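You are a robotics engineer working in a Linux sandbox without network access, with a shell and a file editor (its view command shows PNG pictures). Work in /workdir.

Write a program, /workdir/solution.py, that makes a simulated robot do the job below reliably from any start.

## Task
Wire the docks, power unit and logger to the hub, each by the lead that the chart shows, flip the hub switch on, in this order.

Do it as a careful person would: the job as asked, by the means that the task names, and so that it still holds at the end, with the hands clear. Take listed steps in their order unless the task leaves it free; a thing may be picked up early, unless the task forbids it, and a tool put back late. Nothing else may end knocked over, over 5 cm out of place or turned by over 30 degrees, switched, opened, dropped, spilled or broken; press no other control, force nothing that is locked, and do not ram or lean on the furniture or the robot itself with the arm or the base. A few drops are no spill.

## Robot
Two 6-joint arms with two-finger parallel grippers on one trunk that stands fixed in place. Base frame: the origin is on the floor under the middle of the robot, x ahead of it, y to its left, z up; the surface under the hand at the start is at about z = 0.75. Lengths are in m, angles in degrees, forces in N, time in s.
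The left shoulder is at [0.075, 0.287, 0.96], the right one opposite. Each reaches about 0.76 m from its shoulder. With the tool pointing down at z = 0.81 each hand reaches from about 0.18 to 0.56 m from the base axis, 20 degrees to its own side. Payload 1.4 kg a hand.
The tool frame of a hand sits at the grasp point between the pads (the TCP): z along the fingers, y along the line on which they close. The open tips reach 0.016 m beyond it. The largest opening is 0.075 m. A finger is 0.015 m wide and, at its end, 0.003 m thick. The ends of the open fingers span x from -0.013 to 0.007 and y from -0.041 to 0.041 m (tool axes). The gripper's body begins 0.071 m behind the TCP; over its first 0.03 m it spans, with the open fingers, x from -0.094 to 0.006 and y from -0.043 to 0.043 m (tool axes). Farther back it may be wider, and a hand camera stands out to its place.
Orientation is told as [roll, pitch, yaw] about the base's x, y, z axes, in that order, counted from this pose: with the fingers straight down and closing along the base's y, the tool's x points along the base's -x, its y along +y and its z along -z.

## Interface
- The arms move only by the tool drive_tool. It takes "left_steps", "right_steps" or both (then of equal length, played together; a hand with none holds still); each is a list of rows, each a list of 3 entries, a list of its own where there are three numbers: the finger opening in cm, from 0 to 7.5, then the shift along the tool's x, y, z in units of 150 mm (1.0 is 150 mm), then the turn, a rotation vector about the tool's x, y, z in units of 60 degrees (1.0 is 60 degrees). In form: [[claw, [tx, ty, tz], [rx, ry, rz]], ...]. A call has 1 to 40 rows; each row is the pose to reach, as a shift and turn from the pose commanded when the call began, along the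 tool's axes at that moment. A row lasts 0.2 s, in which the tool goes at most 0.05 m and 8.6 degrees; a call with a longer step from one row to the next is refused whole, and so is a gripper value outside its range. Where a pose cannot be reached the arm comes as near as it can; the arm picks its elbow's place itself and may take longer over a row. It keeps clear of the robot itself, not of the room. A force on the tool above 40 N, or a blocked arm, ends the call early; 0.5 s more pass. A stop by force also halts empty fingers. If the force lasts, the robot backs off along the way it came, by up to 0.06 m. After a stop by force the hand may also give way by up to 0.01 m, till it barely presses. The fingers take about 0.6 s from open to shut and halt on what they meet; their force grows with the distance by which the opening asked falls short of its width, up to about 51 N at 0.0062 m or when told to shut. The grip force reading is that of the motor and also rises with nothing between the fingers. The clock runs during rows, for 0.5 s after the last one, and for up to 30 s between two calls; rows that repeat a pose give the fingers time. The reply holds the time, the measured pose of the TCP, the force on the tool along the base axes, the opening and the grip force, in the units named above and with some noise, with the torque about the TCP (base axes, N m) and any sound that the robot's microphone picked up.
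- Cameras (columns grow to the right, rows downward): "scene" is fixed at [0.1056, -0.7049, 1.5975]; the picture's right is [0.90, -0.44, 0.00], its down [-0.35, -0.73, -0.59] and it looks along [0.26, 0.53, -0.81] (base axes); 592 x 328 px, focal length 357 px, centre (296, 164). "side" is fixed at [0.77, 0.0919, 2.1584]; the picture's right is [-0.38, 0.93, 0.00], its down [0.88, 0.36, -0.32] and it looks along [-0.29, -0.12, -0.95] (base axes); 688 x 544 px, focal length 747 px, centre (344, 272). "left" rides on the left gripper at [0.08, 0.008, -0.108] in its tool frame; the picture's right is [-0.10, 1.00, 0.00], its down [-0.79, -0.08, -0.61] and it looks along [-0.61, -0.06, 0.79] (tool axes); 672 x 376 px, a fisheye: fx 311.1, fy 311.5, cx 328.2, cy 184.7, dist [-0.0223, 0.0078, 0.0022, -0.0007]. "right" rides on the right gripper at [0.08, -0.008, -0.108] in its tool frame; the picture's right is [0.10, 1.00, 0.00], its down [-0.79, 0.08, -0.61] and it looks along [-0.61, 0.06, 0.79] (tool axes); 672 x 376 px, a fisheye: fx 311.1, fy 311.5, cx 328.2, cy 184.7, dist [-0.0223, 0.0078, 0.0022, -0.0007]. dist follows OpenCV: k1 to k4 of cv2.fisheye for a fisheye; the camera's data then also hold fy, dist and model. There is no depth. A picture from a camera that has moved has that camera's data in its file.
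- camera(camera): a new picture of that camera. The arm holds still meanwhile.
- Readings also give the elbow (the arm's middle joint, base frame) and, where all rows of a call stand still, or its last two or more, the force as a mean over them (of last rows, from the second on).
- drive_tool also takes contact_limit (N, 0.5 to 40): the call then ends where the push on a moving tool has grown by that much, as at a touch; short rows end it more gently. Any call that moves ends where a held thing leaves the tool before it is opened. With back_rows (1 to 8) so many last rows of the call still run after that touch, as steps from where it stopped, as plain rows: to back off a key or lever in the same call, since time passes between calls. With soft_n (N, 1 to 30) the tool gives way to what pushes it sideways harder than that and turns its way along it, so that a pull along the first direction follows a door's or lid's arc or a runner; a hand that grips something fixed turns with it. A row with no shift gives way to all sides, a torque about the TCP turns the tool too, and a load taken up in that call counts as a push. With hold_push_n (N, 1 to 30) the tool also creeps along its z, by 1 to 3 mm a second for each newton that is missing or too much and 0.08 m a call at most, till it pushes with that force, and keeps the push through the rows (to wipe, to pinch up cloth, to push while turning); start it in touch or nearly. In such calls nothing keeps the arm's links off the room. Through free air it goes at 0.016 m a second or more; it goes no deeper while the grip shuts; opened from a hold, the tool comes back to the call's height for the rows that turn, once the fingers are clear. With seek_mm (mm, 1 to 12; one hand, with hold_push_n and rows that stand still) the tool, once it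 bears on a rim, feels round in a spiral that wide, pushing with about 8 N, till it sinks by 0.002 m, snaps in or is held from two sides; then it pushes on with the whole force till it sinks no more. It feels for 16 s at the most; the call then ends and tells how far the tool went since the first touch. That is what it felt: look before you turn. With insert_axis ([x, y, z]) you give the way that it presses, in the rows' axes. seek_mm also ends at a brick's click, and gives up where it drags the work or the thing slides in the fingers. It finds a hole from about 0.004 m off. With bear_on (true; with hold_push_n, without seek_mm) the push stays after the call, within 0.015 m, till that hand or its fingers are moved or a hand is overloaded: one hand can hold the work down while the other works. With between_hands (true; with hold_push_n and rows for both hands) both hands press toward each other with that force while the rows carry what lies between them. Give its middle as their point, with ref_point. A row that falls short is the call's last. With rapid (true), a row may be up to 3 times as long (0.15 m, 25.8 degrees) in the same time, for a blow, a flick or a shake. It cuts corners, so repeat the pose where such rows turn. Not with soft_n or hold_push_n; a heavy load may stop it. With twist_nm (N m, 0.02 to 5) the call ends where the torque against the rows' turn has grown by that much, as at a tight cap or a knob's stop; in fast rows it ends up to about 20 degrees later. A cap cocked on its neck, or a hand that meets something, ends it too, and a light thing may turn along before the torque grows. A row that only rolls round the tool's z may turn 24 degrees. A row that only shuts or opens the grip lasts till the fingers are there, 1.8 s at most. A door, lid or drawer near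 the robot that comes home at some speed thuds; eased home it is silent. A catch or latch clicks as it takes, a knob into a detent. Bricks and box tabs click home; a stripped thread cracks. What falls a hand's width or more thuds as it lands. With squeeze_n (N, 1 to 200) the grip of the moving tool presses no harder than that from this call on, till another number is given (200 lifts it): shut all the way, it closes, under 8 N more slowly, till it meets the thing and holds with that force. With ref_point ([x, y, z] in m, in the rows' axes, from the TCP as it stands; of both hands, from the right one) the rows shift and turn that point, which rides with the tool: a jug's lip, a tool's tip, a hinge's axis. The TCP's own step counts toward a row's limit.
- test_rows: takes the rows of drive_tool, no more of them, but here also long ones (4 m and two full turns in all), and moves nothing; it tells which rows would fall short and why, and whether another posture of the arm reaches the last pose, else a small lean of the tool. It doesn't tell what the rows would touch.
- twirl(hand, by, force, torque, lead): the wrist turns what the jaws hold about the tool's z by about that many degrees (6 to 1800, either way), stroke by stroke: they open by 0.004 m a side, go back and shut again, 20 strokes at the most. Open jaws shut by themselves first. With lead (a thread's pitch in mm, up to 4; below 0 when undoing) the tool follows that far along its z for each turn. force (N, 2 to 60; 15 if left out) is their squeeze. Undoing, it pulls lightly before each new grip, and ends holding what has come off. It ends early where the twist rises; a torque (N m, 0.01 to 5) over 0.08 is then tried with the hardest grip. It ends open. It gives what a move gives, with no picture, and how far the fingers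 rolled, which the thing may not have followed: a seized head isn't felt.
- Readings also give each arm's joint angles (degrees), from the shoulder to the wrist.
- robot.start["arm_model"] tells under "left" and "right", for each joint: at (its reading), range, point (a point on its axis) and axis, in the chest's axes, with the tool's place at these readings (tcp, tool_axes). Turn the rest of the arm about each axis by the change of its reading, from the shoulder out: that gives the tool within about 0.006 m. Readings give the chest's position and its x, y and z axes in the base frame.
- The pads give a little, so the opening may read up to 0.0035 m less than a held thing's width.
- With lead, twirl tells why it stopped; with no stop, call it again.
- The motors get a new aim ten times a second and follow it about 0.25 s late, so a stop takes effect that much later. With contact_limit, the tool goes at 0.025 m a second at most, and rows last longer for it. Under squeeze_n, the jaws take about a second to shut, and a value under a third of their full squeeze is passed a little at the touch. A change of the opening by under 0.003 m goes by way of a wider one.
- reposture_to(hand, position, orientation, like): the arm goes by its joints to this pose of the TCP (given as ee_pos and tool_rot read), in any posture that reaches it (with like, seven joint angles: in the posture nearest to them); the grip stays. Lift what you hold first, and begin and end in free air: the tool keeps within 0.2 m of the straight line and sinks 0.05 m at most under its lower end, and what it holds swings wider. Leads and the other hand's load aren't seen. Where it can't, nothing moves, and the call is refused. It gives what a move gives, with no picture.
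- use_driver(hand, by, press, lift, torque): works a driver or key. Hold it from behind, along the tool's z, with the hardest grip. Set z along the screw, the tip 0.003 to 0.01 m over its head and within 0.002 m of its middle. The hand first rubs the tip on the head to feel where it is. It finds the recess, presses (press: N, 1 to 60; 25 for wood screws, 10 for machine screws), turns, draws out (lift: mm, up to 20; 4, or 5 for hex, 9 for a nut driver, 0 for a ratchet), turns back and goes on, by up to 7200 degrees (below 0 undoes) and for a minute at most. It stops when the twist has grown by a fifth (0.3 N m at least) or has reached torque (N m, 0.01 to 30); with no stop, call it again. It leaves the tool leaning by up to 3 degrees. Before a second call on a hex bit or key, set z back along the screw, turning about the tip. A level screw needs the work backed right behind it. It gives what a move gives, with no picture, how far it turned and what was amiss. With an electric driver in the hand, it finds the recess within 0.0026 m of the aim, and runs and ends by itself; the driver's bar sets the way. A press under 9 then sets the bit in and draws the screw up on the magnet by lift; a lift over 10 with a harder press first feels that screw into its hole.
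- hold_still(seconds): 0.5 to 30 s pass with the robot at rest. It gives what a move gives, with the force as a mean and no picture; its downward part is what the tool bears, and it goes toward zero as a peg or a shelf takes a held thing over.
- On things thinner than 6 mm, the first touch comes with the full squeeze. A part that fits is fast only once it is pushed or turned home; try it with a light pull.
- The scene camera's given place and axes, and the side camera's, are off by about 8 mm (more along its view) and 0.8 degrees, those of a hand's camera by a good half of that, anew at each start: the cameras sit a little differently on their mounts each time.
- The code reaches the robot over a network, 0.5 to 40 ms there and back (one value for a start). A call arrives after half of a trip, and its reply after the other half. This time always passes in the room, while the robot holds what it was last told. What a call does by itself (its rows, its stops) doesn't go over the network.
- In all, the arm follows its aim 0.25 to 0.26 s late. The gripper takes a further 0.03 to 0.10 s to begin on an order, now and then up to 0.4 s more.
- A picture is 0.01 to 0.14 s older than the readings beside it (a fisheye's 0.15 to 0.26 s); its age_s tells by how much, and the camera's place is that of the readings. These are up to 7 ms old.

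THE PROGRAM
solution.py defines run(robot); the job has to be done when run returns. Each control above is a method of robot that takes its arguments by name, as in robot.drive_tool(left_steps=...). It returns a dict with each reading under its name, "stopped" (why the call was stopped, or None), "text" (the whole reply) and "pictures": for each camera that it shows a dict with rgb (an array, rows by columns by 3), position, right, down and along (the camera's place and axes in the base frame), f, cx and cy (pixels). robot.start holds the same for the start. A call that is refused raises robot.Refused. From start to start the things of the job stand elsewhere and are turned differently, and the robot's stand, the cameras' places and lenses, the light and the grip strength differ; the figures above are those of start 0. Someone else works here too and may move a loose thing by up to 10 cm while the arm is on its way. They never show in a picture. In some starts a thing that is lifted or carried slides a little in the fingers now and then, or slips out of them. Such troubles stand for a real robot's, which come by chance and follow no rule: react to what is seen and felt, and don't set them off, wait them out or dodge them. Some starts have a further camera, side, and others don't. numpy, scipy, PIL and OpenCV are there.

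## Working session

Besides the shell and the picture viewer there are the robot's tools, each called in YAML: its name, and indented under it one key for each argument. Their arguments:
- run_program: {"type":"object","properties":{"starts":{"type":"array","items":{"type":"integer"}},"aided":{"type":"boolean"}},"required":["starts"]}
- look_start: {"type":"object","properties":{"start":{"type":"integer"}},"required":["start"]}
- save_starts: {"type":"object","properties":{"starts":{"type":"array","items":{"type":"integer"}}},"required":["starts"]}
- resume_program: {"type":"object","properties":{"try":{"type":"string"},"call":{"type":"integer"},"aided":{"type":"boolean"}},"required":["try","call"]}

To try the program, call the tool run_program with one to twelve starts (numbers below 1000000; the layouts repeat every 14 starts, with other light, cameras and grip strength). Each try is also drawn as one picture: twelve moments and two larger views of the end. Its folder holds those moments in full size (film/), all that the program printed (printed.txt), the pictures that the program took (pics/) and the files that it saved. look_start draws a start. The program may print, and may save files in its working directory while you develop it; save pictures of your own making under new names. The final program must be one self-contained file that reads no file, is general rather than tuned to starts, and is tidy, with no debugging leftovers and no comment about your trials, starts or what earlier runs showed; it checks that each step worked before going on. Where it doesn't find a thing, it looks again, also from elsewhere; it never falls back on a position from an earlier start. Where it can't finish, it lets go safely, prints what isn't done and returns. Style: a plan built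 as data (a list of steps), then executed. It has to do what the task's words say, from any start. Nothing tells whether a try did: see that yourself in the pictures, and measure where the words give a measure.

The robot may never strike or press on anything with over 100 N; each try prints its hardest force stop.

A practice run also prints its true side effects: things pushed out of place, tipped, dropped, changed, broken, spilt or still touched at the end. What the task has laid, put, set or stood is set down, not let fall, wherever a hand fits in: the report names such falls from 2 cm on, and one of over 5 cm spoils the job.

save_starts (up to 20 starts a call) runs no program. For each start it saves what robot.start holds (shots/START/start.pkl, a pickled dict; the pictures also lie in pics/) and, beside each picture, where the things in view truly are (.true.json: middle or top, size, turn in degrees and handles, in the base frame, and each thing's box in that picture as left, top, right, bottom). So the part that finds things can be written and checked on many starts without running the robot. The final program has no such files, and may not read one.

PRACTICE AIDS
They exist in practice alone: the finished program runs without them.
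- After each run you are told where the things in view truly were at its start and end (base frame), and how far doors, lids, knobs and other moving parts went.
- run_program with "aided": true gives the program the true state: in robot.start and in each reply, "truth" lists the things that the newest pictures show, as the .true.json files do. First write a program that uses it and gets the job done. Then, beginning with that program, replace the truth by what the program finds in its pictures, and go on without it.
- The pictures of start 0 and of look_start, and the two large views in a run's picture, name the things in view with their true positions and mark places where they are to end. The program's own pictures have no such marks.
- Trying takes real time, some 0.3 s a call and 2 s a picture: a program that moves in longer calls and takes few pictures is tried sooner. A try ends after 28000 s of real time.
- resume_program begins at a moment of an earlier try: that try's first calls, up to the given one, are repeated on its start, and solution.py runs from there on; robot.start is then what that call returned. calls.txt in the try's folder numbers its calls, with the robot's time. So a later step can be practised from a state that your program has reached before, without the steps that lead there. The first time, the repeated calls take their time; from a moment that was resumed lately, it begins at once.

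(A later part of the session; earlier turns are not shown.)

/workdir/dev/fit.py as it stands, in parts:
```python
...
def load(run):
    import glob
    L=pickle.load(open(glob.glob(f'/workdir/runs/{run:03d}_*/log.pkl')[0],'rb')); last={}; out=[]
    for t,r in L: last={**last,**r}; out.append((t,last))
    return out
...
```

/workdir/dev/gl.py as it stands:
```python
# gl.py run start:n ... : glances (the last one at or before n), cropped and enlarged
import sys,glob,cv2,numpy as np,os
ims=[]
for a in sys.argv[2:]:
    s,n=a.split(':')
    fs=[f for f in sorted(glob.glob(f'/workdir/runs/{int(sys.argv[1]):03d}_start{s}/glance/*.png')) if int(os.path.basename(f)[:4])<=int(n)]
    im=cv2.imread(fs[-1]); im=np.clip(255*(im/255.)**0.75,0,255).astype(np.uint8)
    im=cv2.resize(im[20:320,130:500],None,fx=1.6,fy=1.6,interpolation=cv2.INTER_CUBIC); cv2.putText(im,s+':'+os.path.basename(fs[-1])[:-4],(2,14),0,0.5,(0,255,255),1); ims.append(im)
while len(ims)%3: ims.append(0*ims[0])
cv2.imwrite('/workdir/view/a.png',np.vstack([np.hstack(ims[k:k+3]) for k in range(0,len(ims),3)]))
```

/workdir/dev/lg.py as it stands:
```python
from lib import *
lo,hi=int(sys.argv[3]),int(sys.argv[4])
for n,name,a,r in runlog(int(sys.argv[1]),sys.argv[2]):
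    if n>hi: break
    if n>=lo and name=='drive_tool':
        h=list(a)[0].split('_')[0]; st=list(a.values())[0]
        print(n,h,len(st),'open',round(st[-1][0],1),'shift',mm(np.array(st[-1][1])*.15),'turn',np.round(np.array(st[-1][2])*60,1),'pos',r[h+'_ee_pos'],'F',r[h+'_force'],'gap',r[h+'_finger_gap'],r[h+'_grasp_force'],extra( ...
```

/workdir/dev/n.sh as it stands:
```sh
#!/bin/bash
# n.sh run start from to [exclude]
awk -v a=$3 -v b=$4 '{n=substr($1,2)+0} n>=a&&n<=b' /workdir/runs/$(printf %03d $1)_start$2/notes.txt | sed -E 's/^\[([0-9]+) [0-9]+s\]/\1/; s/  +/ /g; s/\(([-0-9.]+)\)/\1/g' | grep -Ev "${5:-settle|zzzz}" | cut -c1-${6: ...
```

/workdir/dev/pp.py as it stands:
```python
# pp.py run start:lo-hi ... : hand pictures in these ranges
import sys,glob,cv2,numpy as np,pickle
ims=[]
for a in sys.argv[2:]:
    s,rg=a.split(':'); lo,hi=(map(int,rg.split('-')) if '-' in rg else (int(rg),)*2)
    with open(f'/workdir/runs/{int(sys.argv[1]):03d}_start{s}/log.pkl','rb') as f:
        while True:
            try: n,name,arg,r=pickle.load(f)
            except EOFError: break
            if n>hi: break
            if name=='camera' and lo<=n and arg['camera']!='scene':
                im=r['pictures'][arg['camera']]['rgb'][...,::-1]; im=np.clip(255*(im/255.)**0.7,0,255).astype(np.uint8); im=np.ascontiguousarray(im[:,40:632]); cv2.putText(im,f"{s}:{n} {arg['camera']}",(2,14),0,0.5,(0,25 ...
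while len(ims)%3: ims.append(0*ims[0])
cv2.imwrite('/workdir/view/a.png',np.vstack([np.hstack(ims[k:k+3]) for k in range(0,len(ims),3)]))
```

```bash
cd /workdir/dev; ./n.sh 33 23 1499 1742 'settle|way out|travel|handover|watch|measure|aim' 260 | head -60; python3 gl.py 33 23:1498 23:1510 23:1531 23:1537 23:1568 23:1865
```

```text
1499 ----- blue USB-C blue dock False
1506 search blue [ -25.7 -284.1 0. ] (22, 0.92) [(37, [-14.0, -244.0, 4.0]), (32, [-8.0, -234.0, 4.0]), (9, [56.0, -149.0, 104.0]), (8, [98.0, -93.0, 13.0])]
1509 inspect USB-C [ -14. -242.6 7. ] yaw 131.7 dip 2.2 roll 87.8 [149] [[0.73, 0.54], [0.85, 0.55]] (55, 0.66)
1509 no plan 0 0 {(0, 'right'): (inf), (1, 'right'): (inf), (2, 'right'): (inf)}
1509 TROUBLE the blue plug lies where no hand can take it
1510 STUCK the blue plug did not get into the socket blue dock
1510 ----- blue USB-C blue dock True
1510 unplug 4 right 2.5
1527 gap in socket 15.2
1530 robot: heard: pop
1531 lay out [ -25.7 -284.1 0. ] [-140. -245.9 0. ] -2.0 [0.53 0.85 0.03]
1533 robot: heard: pop
1537 plan right 0 4.1 start 0.4 seat 3.7 twist 0 182 0 0
1558 press [-0.6 -1.8 -4.4] False [-2.7, -0.9, 6.4]
1560 robot: heard: snap
1560 home 10 [ -0.5 -3.9 -10. ] True [-0.3, -1.1, 12.1]
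1576 seated? 2 [0.62] -0.3
1581 seated? yellow dock [0.59] -0.27
1588 seated? yellow dock [0.59 0.69] -0.71
1593 seated? 3 [0.5] -0.66
1598 seated? 3 [0.5 0.66] -0.65
1603 seated? green dock [0.54] -0.99
1608 seated? green dock [0.54 0.35] -0.93
1613 seated? 4 [0.62] -0.59
1613 sureness {'2': 0.23, 'yellow dock': 0.2, '3': 0.17, 'green dock': -0.04, '4': 0.17}
1613 unplug green dock right 3.6
1628 gap in socket 5.8
1638 unplug 3 left 2.8
1653 gap in socket 8.2
1663 unplug 4 right 2.4
1680 gap in socket 15.0
1690 unplug yellow dock left 3.4
1705 gap in socket 11.8
1715 unplug 2 left 3.0
1730 gap in socket 8.2
1740 ----- blue USB-C blue dock False
```

View /workdir/view/a.png

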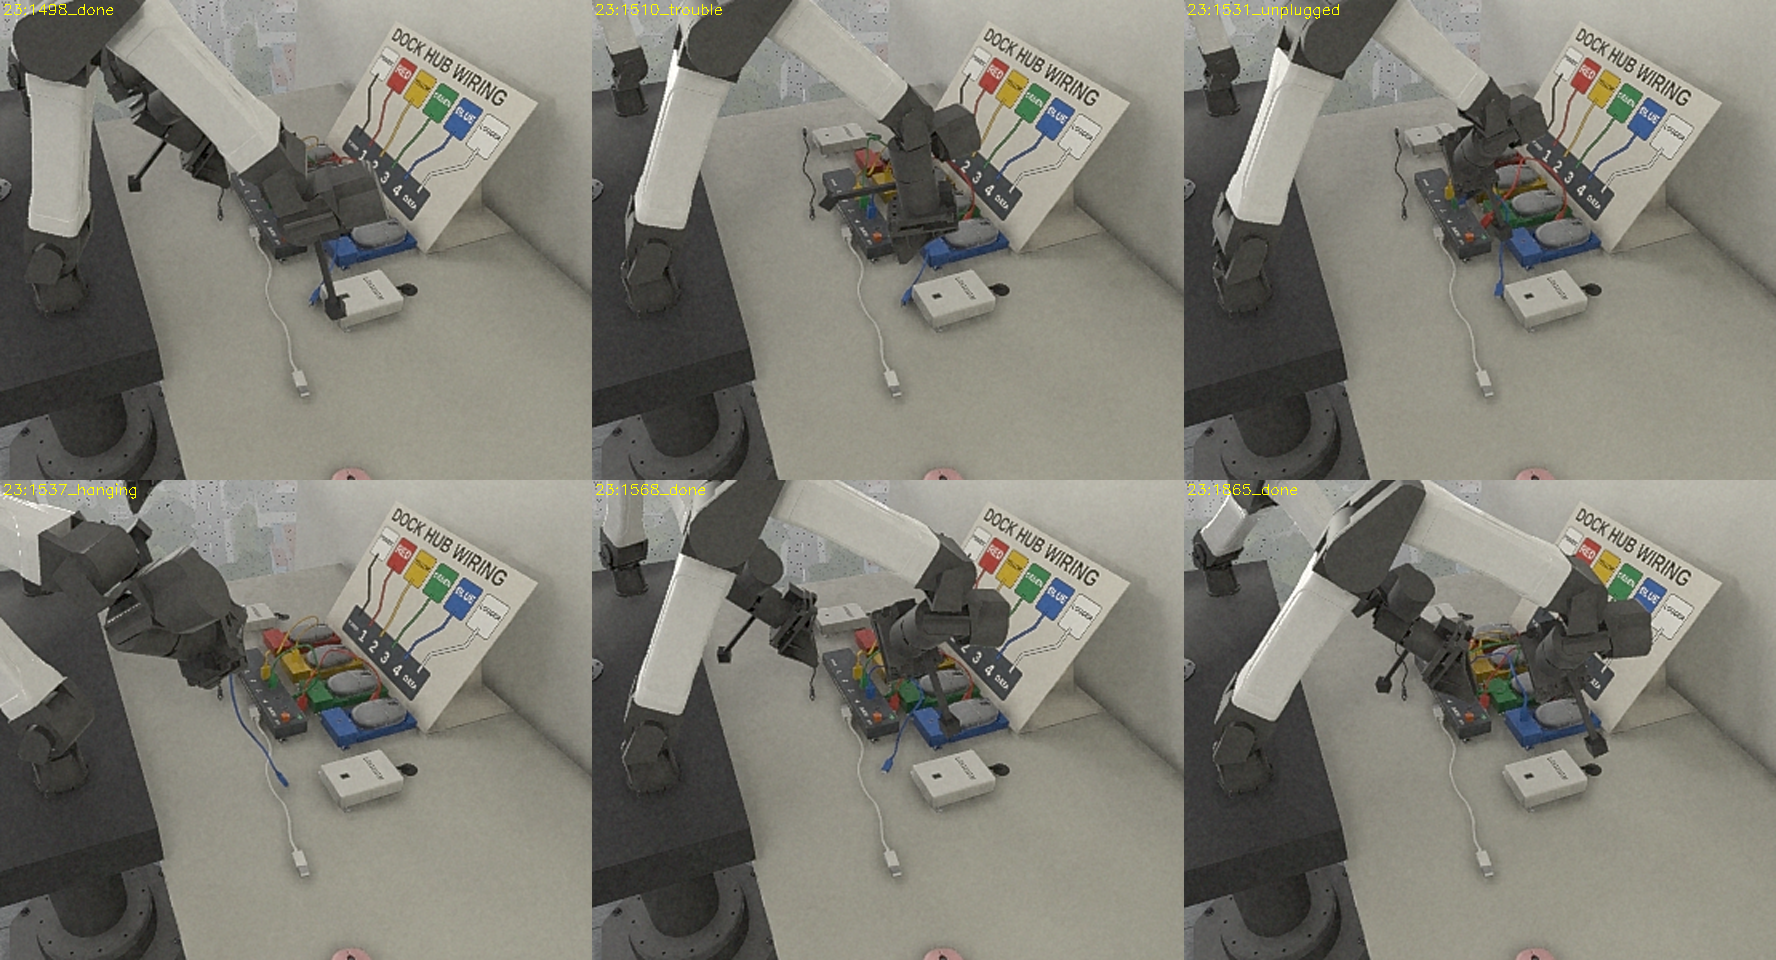

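```bash
cd /workdir/dev; python3 lg.py 33 23 1626 1634 | cut -c1-170; python3 lg.py 33 23 1651 1657 | cut -c1-170;  python3 lg.py 33 23 1678 1684 | cut -c1-170; python3 lg.py 33 23 1703 1709 | cut -c1-170; python3 lg.py 33 23 1728 1734 | cut -c1-170; python3 pp.py 33 23:1603-1625
```

```text
1627 right 7 open 2.6 shift [0.7 0.1 0.7] turn [-0.1  0.2  0.2] pos [0.5143, -0.1447, 0.7974] F [0.9, -0.3, -0.4] gap 0.025 0.2 
1628 right 2 open 0 shift [0. 0. 0.] turn [0. 0. 0.] pos [0.5132, -0.1445, 0.7976] F [-0.9, -1.1, 0.6] gap 0.0058 8.2 
1629 right 2 open 0 shift [0. 0. 0.] turn [0. 0. 0.] pos [0.5132, -0.1445, 0.7976] F [-0.2, -0.4, 2.3] gap 0.0058 8.0 
1631 right 6 open 0 shift [52.9 32.8 23.5] turn [-5.1  7.6  5.6] pos [0.5103, -0.1475, 0.7915] F [-0.9, -0.7, 13.0] gap 0.0058 8.1 
1633 right 3 open 0 shift [-46.1 -21.9 -29.9] turn [ 4.5 -6.4 -4.6] pos [0.511, -0.146, 0.7943] F [-0.6, -0.2, 1.8] gap 0.0058 8.0 
1634 right 2 open 1.6 shift [0. 0. 0.] turn [0. 0. 0.] pos [0.5107, -0.1459, 0.7929] F [0.6, -0.7, 0.2] gap 0.0157 0.1 
1652 left 7 open 2.2 shift [0.5 0.6 0.4] turn [-0.  0. -0.] pos [0.4322, -0.1075, 0.8043] F [-1.3, 1.3, 0.5] gap 0.0219 0.1 
1653 left 2 open 0 shift [0. 0. 0.] turn [0. 0. 0.] pos [0.4323, -0.1075, 0.8044] F [-0.4, 1.0, 1.1] gap 0.0082 59.8 
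1654 left 2 open 0 shift [0. 0. 0.] turn [0. 0. 0.] pos [0.4323, -0.1075, 0.8044] F [-1.0, 0.8, 0.6] gap 0.0082 59.2 
1656 left 6 open 0 shift [83.8 35.6 20.7] turn [-4.6 12.1  7.6] pos [0.429, -0.1077, 0.7994] F [-1.7, 1.7, 12.7] gap 0.008 60.0 
1679 right 7 open 2.9 shift [ 0.1 -0.2  1. ] turn [-0.1  0.1  0.1] pos [0.4396, -0.1474, 0.7951] F [0.6, -0.3, 0.3] gap 0.0286 0.1 
1680 right 2 open 0 shift [0. 0. 0.] turn [0. 0. 0.] pos [0.4393, -0.1473, 0.7952] F [-0.2, -0.5, 0.6] gap 0.015 60.2 
1681 right 2 open 0 shift [0. 0. 0.] turn [0. 0. 0.] pos [0.4393, -0.1473, 0.7952] F [0.1, -0.9, 0.9] gap 0.015 59.4 
1683 right 6 open 0 shift [45.6 30.7 15. ] turn [-4.4  7.7  5.1] pos [0.4382, -0.1489, 0.7929] F [0.0, -0.4, 14.8] gap 0.015 59.6 
1704 left 7 open 2.6 shift [-1.8 -1.4  2.6] turn [ 0.3 -0.3  0.2] pos [0.5146, -0.034, 0.8] F [0.9, 1.5, 2.0] gap 0.0259 0.1 
1705 left 2 open 0 shift [0. 0. 0.] turn [0. 0. 0.] pos [0.5146, -0.0349, 0.8007] F [1.2, 0.9, 1.0] gap 0.0118 58.8 
1706 left 2 open 0 shift [0. 0. 0.] turn [0. 0. 0.] pos [0.5146, -0.0349, 0.8006] F [1.4, 0.7, 1.3] gap 0.0118 58.4 
1708 left 6 open 0 shift [ 78.1 -41.9  24.7] turn [ 5.5 10.7 -7.9] pos [0.5131, -0.0335, 0.7964] F [-0.3, 1.5, 15.0] gap 0.0118 57.9 
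1729 left 7 open 2.2 shift [2.  1.1 0.9] turn [-0.2  0.3  0.1] pos [0.4312, -0.0728, 0.8019] F [0.2, 0.0, 0.4] gap 0.0219 0.2 
1730 left 2 open 0 shift [0. 0. 0.] turn [0. 0. 0.] pos [0.4311, -0.0729, 0.8019] F [-0.5, 0.6, -0.3] gap 0.0082 60.2 
1731 left 2 open 0 shift [0. 0. 0.] turn [0. 0. 0.] pos [0.4311, -0.0729, 0.8019] F [-1.2, 1.0, -0.2] gap 0.0082 59.8 
1733 left 6 open 0 shift [81.7 35.1 16.5] turn [-4.4 12.3  7.3] pos [0.4281, -0.0731, 0.7983] F [-2.3, 0.0, 14.3] gap 0.0082 59.8 
```

View /workdir/view/a.png

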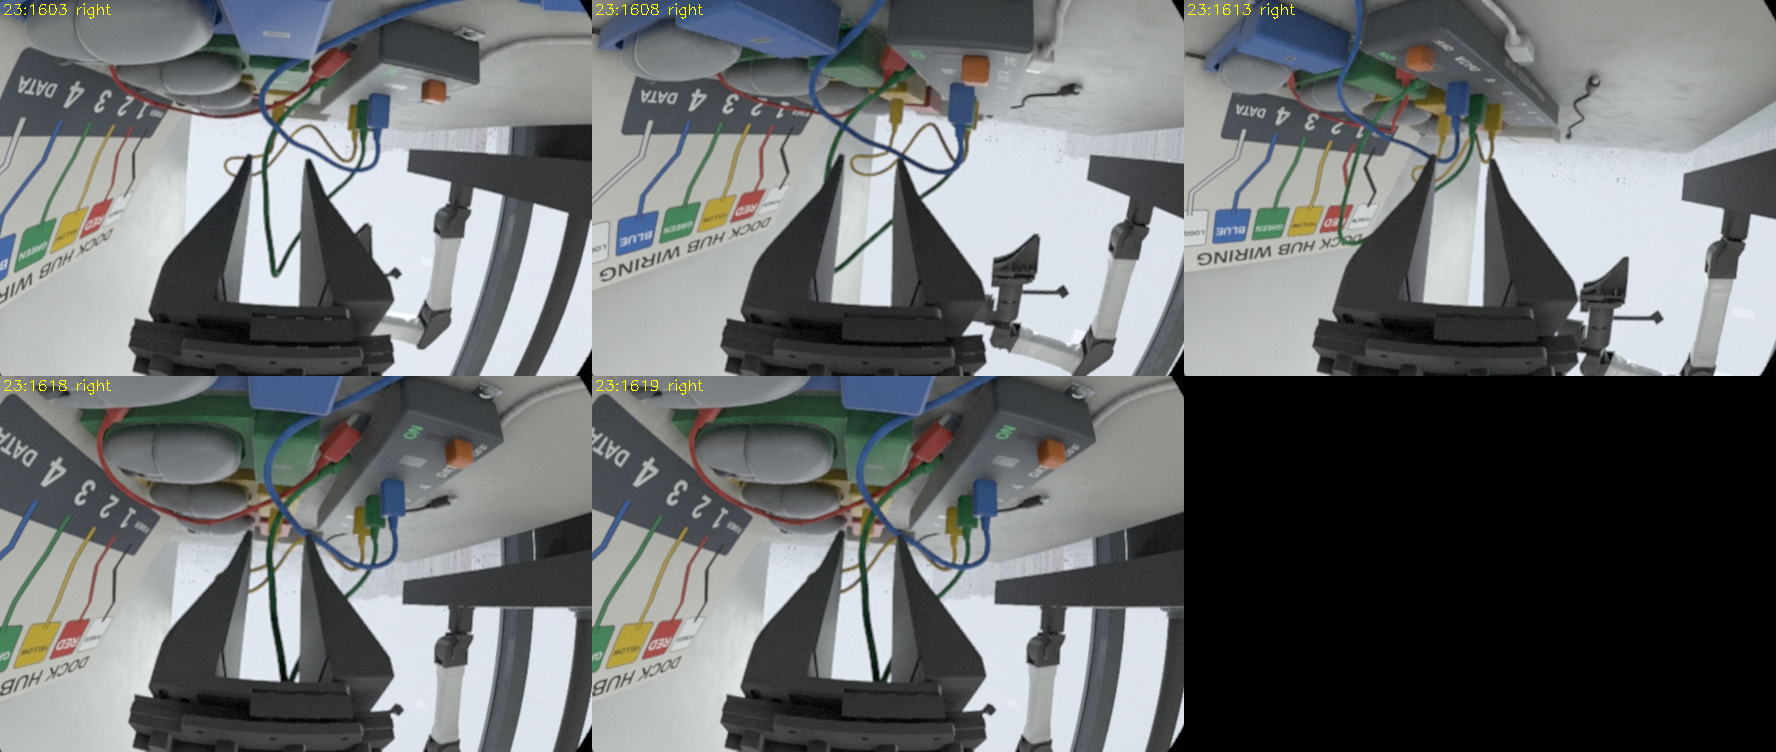

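```bash
cd /workdir/dev; cat > gf.py <<'E'
from lib import *
for d in sorted(sum([glob.glob(f'/workdir/runs/{int(r):03d}_start*') for r in sys.argv[1:]],[])):
    op={}; good=[]; odd=[]
    with open(d+'/log.pkl','rb') as f:
        while True:
            try: n,name,a,r=pickle.load(f)
            except EOFError: break
            if name!='drive_tool': continue
            h='left' if 'left_steps' in a else 'right'; o=a[h+'_steps'][0][0]
            if o==0 and op.get(h,1)>0:
                g,F=r[h+'_finger_gap']*1000,r[h+'_grasp_force']
                (good if F>25 and g>6.3 else odd).append((n,round(g,1),F))
            op[h]=o
    print(d[-11:],len(good),'F',min(g[2] for g in good),max(g[2] for g in good),'odd',odd[:9])
E
python3 gf.py 30 31 33
```

```text
030_start10 37 F 53.6 54.7 odd [(421, 0.0, 41.6), (459, 0.0, 41.4)]
030_start11 50 F 47.6 50.8 odd [(933, 2.2, 49.7), (2302, 0.0, 33.7)]
030_start13 42 F 53.5 55.0 odd [(877, 2.7, 53.8), (995, 0.0, 41.8)]
030_start14 48 F 46.5 51.5 odd [(82, 0.0, 39.1), (658, 0.0, 39.2), (775, 0.0, 28.9), (1190, 0.0, 39.1), (1357, 0.0, 50.6), (2351, 0.0, 39.6), (3008, 0.0, 39.2), (3211, 0.0, 40.3), (3231, 0.0, 39.1)]
030_start15 31 F 56.4 57.6 odd [(82, 0.0, 42.0), (540, 0.0, 43.4), (1066, 0.0, 44.0), (1091, 0.0, 43.6), (1118, 0.0, 43.6), (1139, 0.0, 43.7)]
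/030_start9 36 F 54.9 60.6 odd [(1348, 4.2, 60.0), (1371, 4.2, 60.5), (1398, 4.2, 60.4), (1421, 0.0, 44.6), (1442, 4.2, 60.1)]
031_start16 29 F 51.6 52.5 odd []
031_start17 28 F 50.4 51.5 odd []
031_start18 26 F 52.4 53.6 odd []
031_start19 56 F 28.9 59.3 odd [(763, 0.0, 44.9), (1607, 0.0, 44.3), (1782, 0.2, 58.6), (1883, 2.4, 57.8), (1916, 0.0, 39.1), (1943, 0.0, 44.7), (2197, 1.8, 57.8)]
031_start20 30 F 53.3 54.7 odd [(408, 0.0, 41.6)]
031_start21 29 F 55.2 56.5 odd [(726, 0.0, 43.0), (1031, 0.0, 0.2), (1061, 0.0, 42.4), (1089, 0.0, 41.4), (2642, 0.0, 42.9)]
033_start22 24 F 54.3 55.7 odd []
033_start23 30 F 58.8 60.6 odd [(1628, 5.8, 8.2), (1780, 0.0, 46.2)]
033_start24 29 F 53.5 54.6 odd []
033_start25 26 F 49.5 50.8 odd []
033_start26 32 F 53.3 58.7 odd [(1504, 0.0, 44.3), (1790, 5.0, 57.2), (2165, 0.0, 44.0)]
033_start27 27 F 53.6 54.6 odd [(554, 0.0, 41.5)]
```

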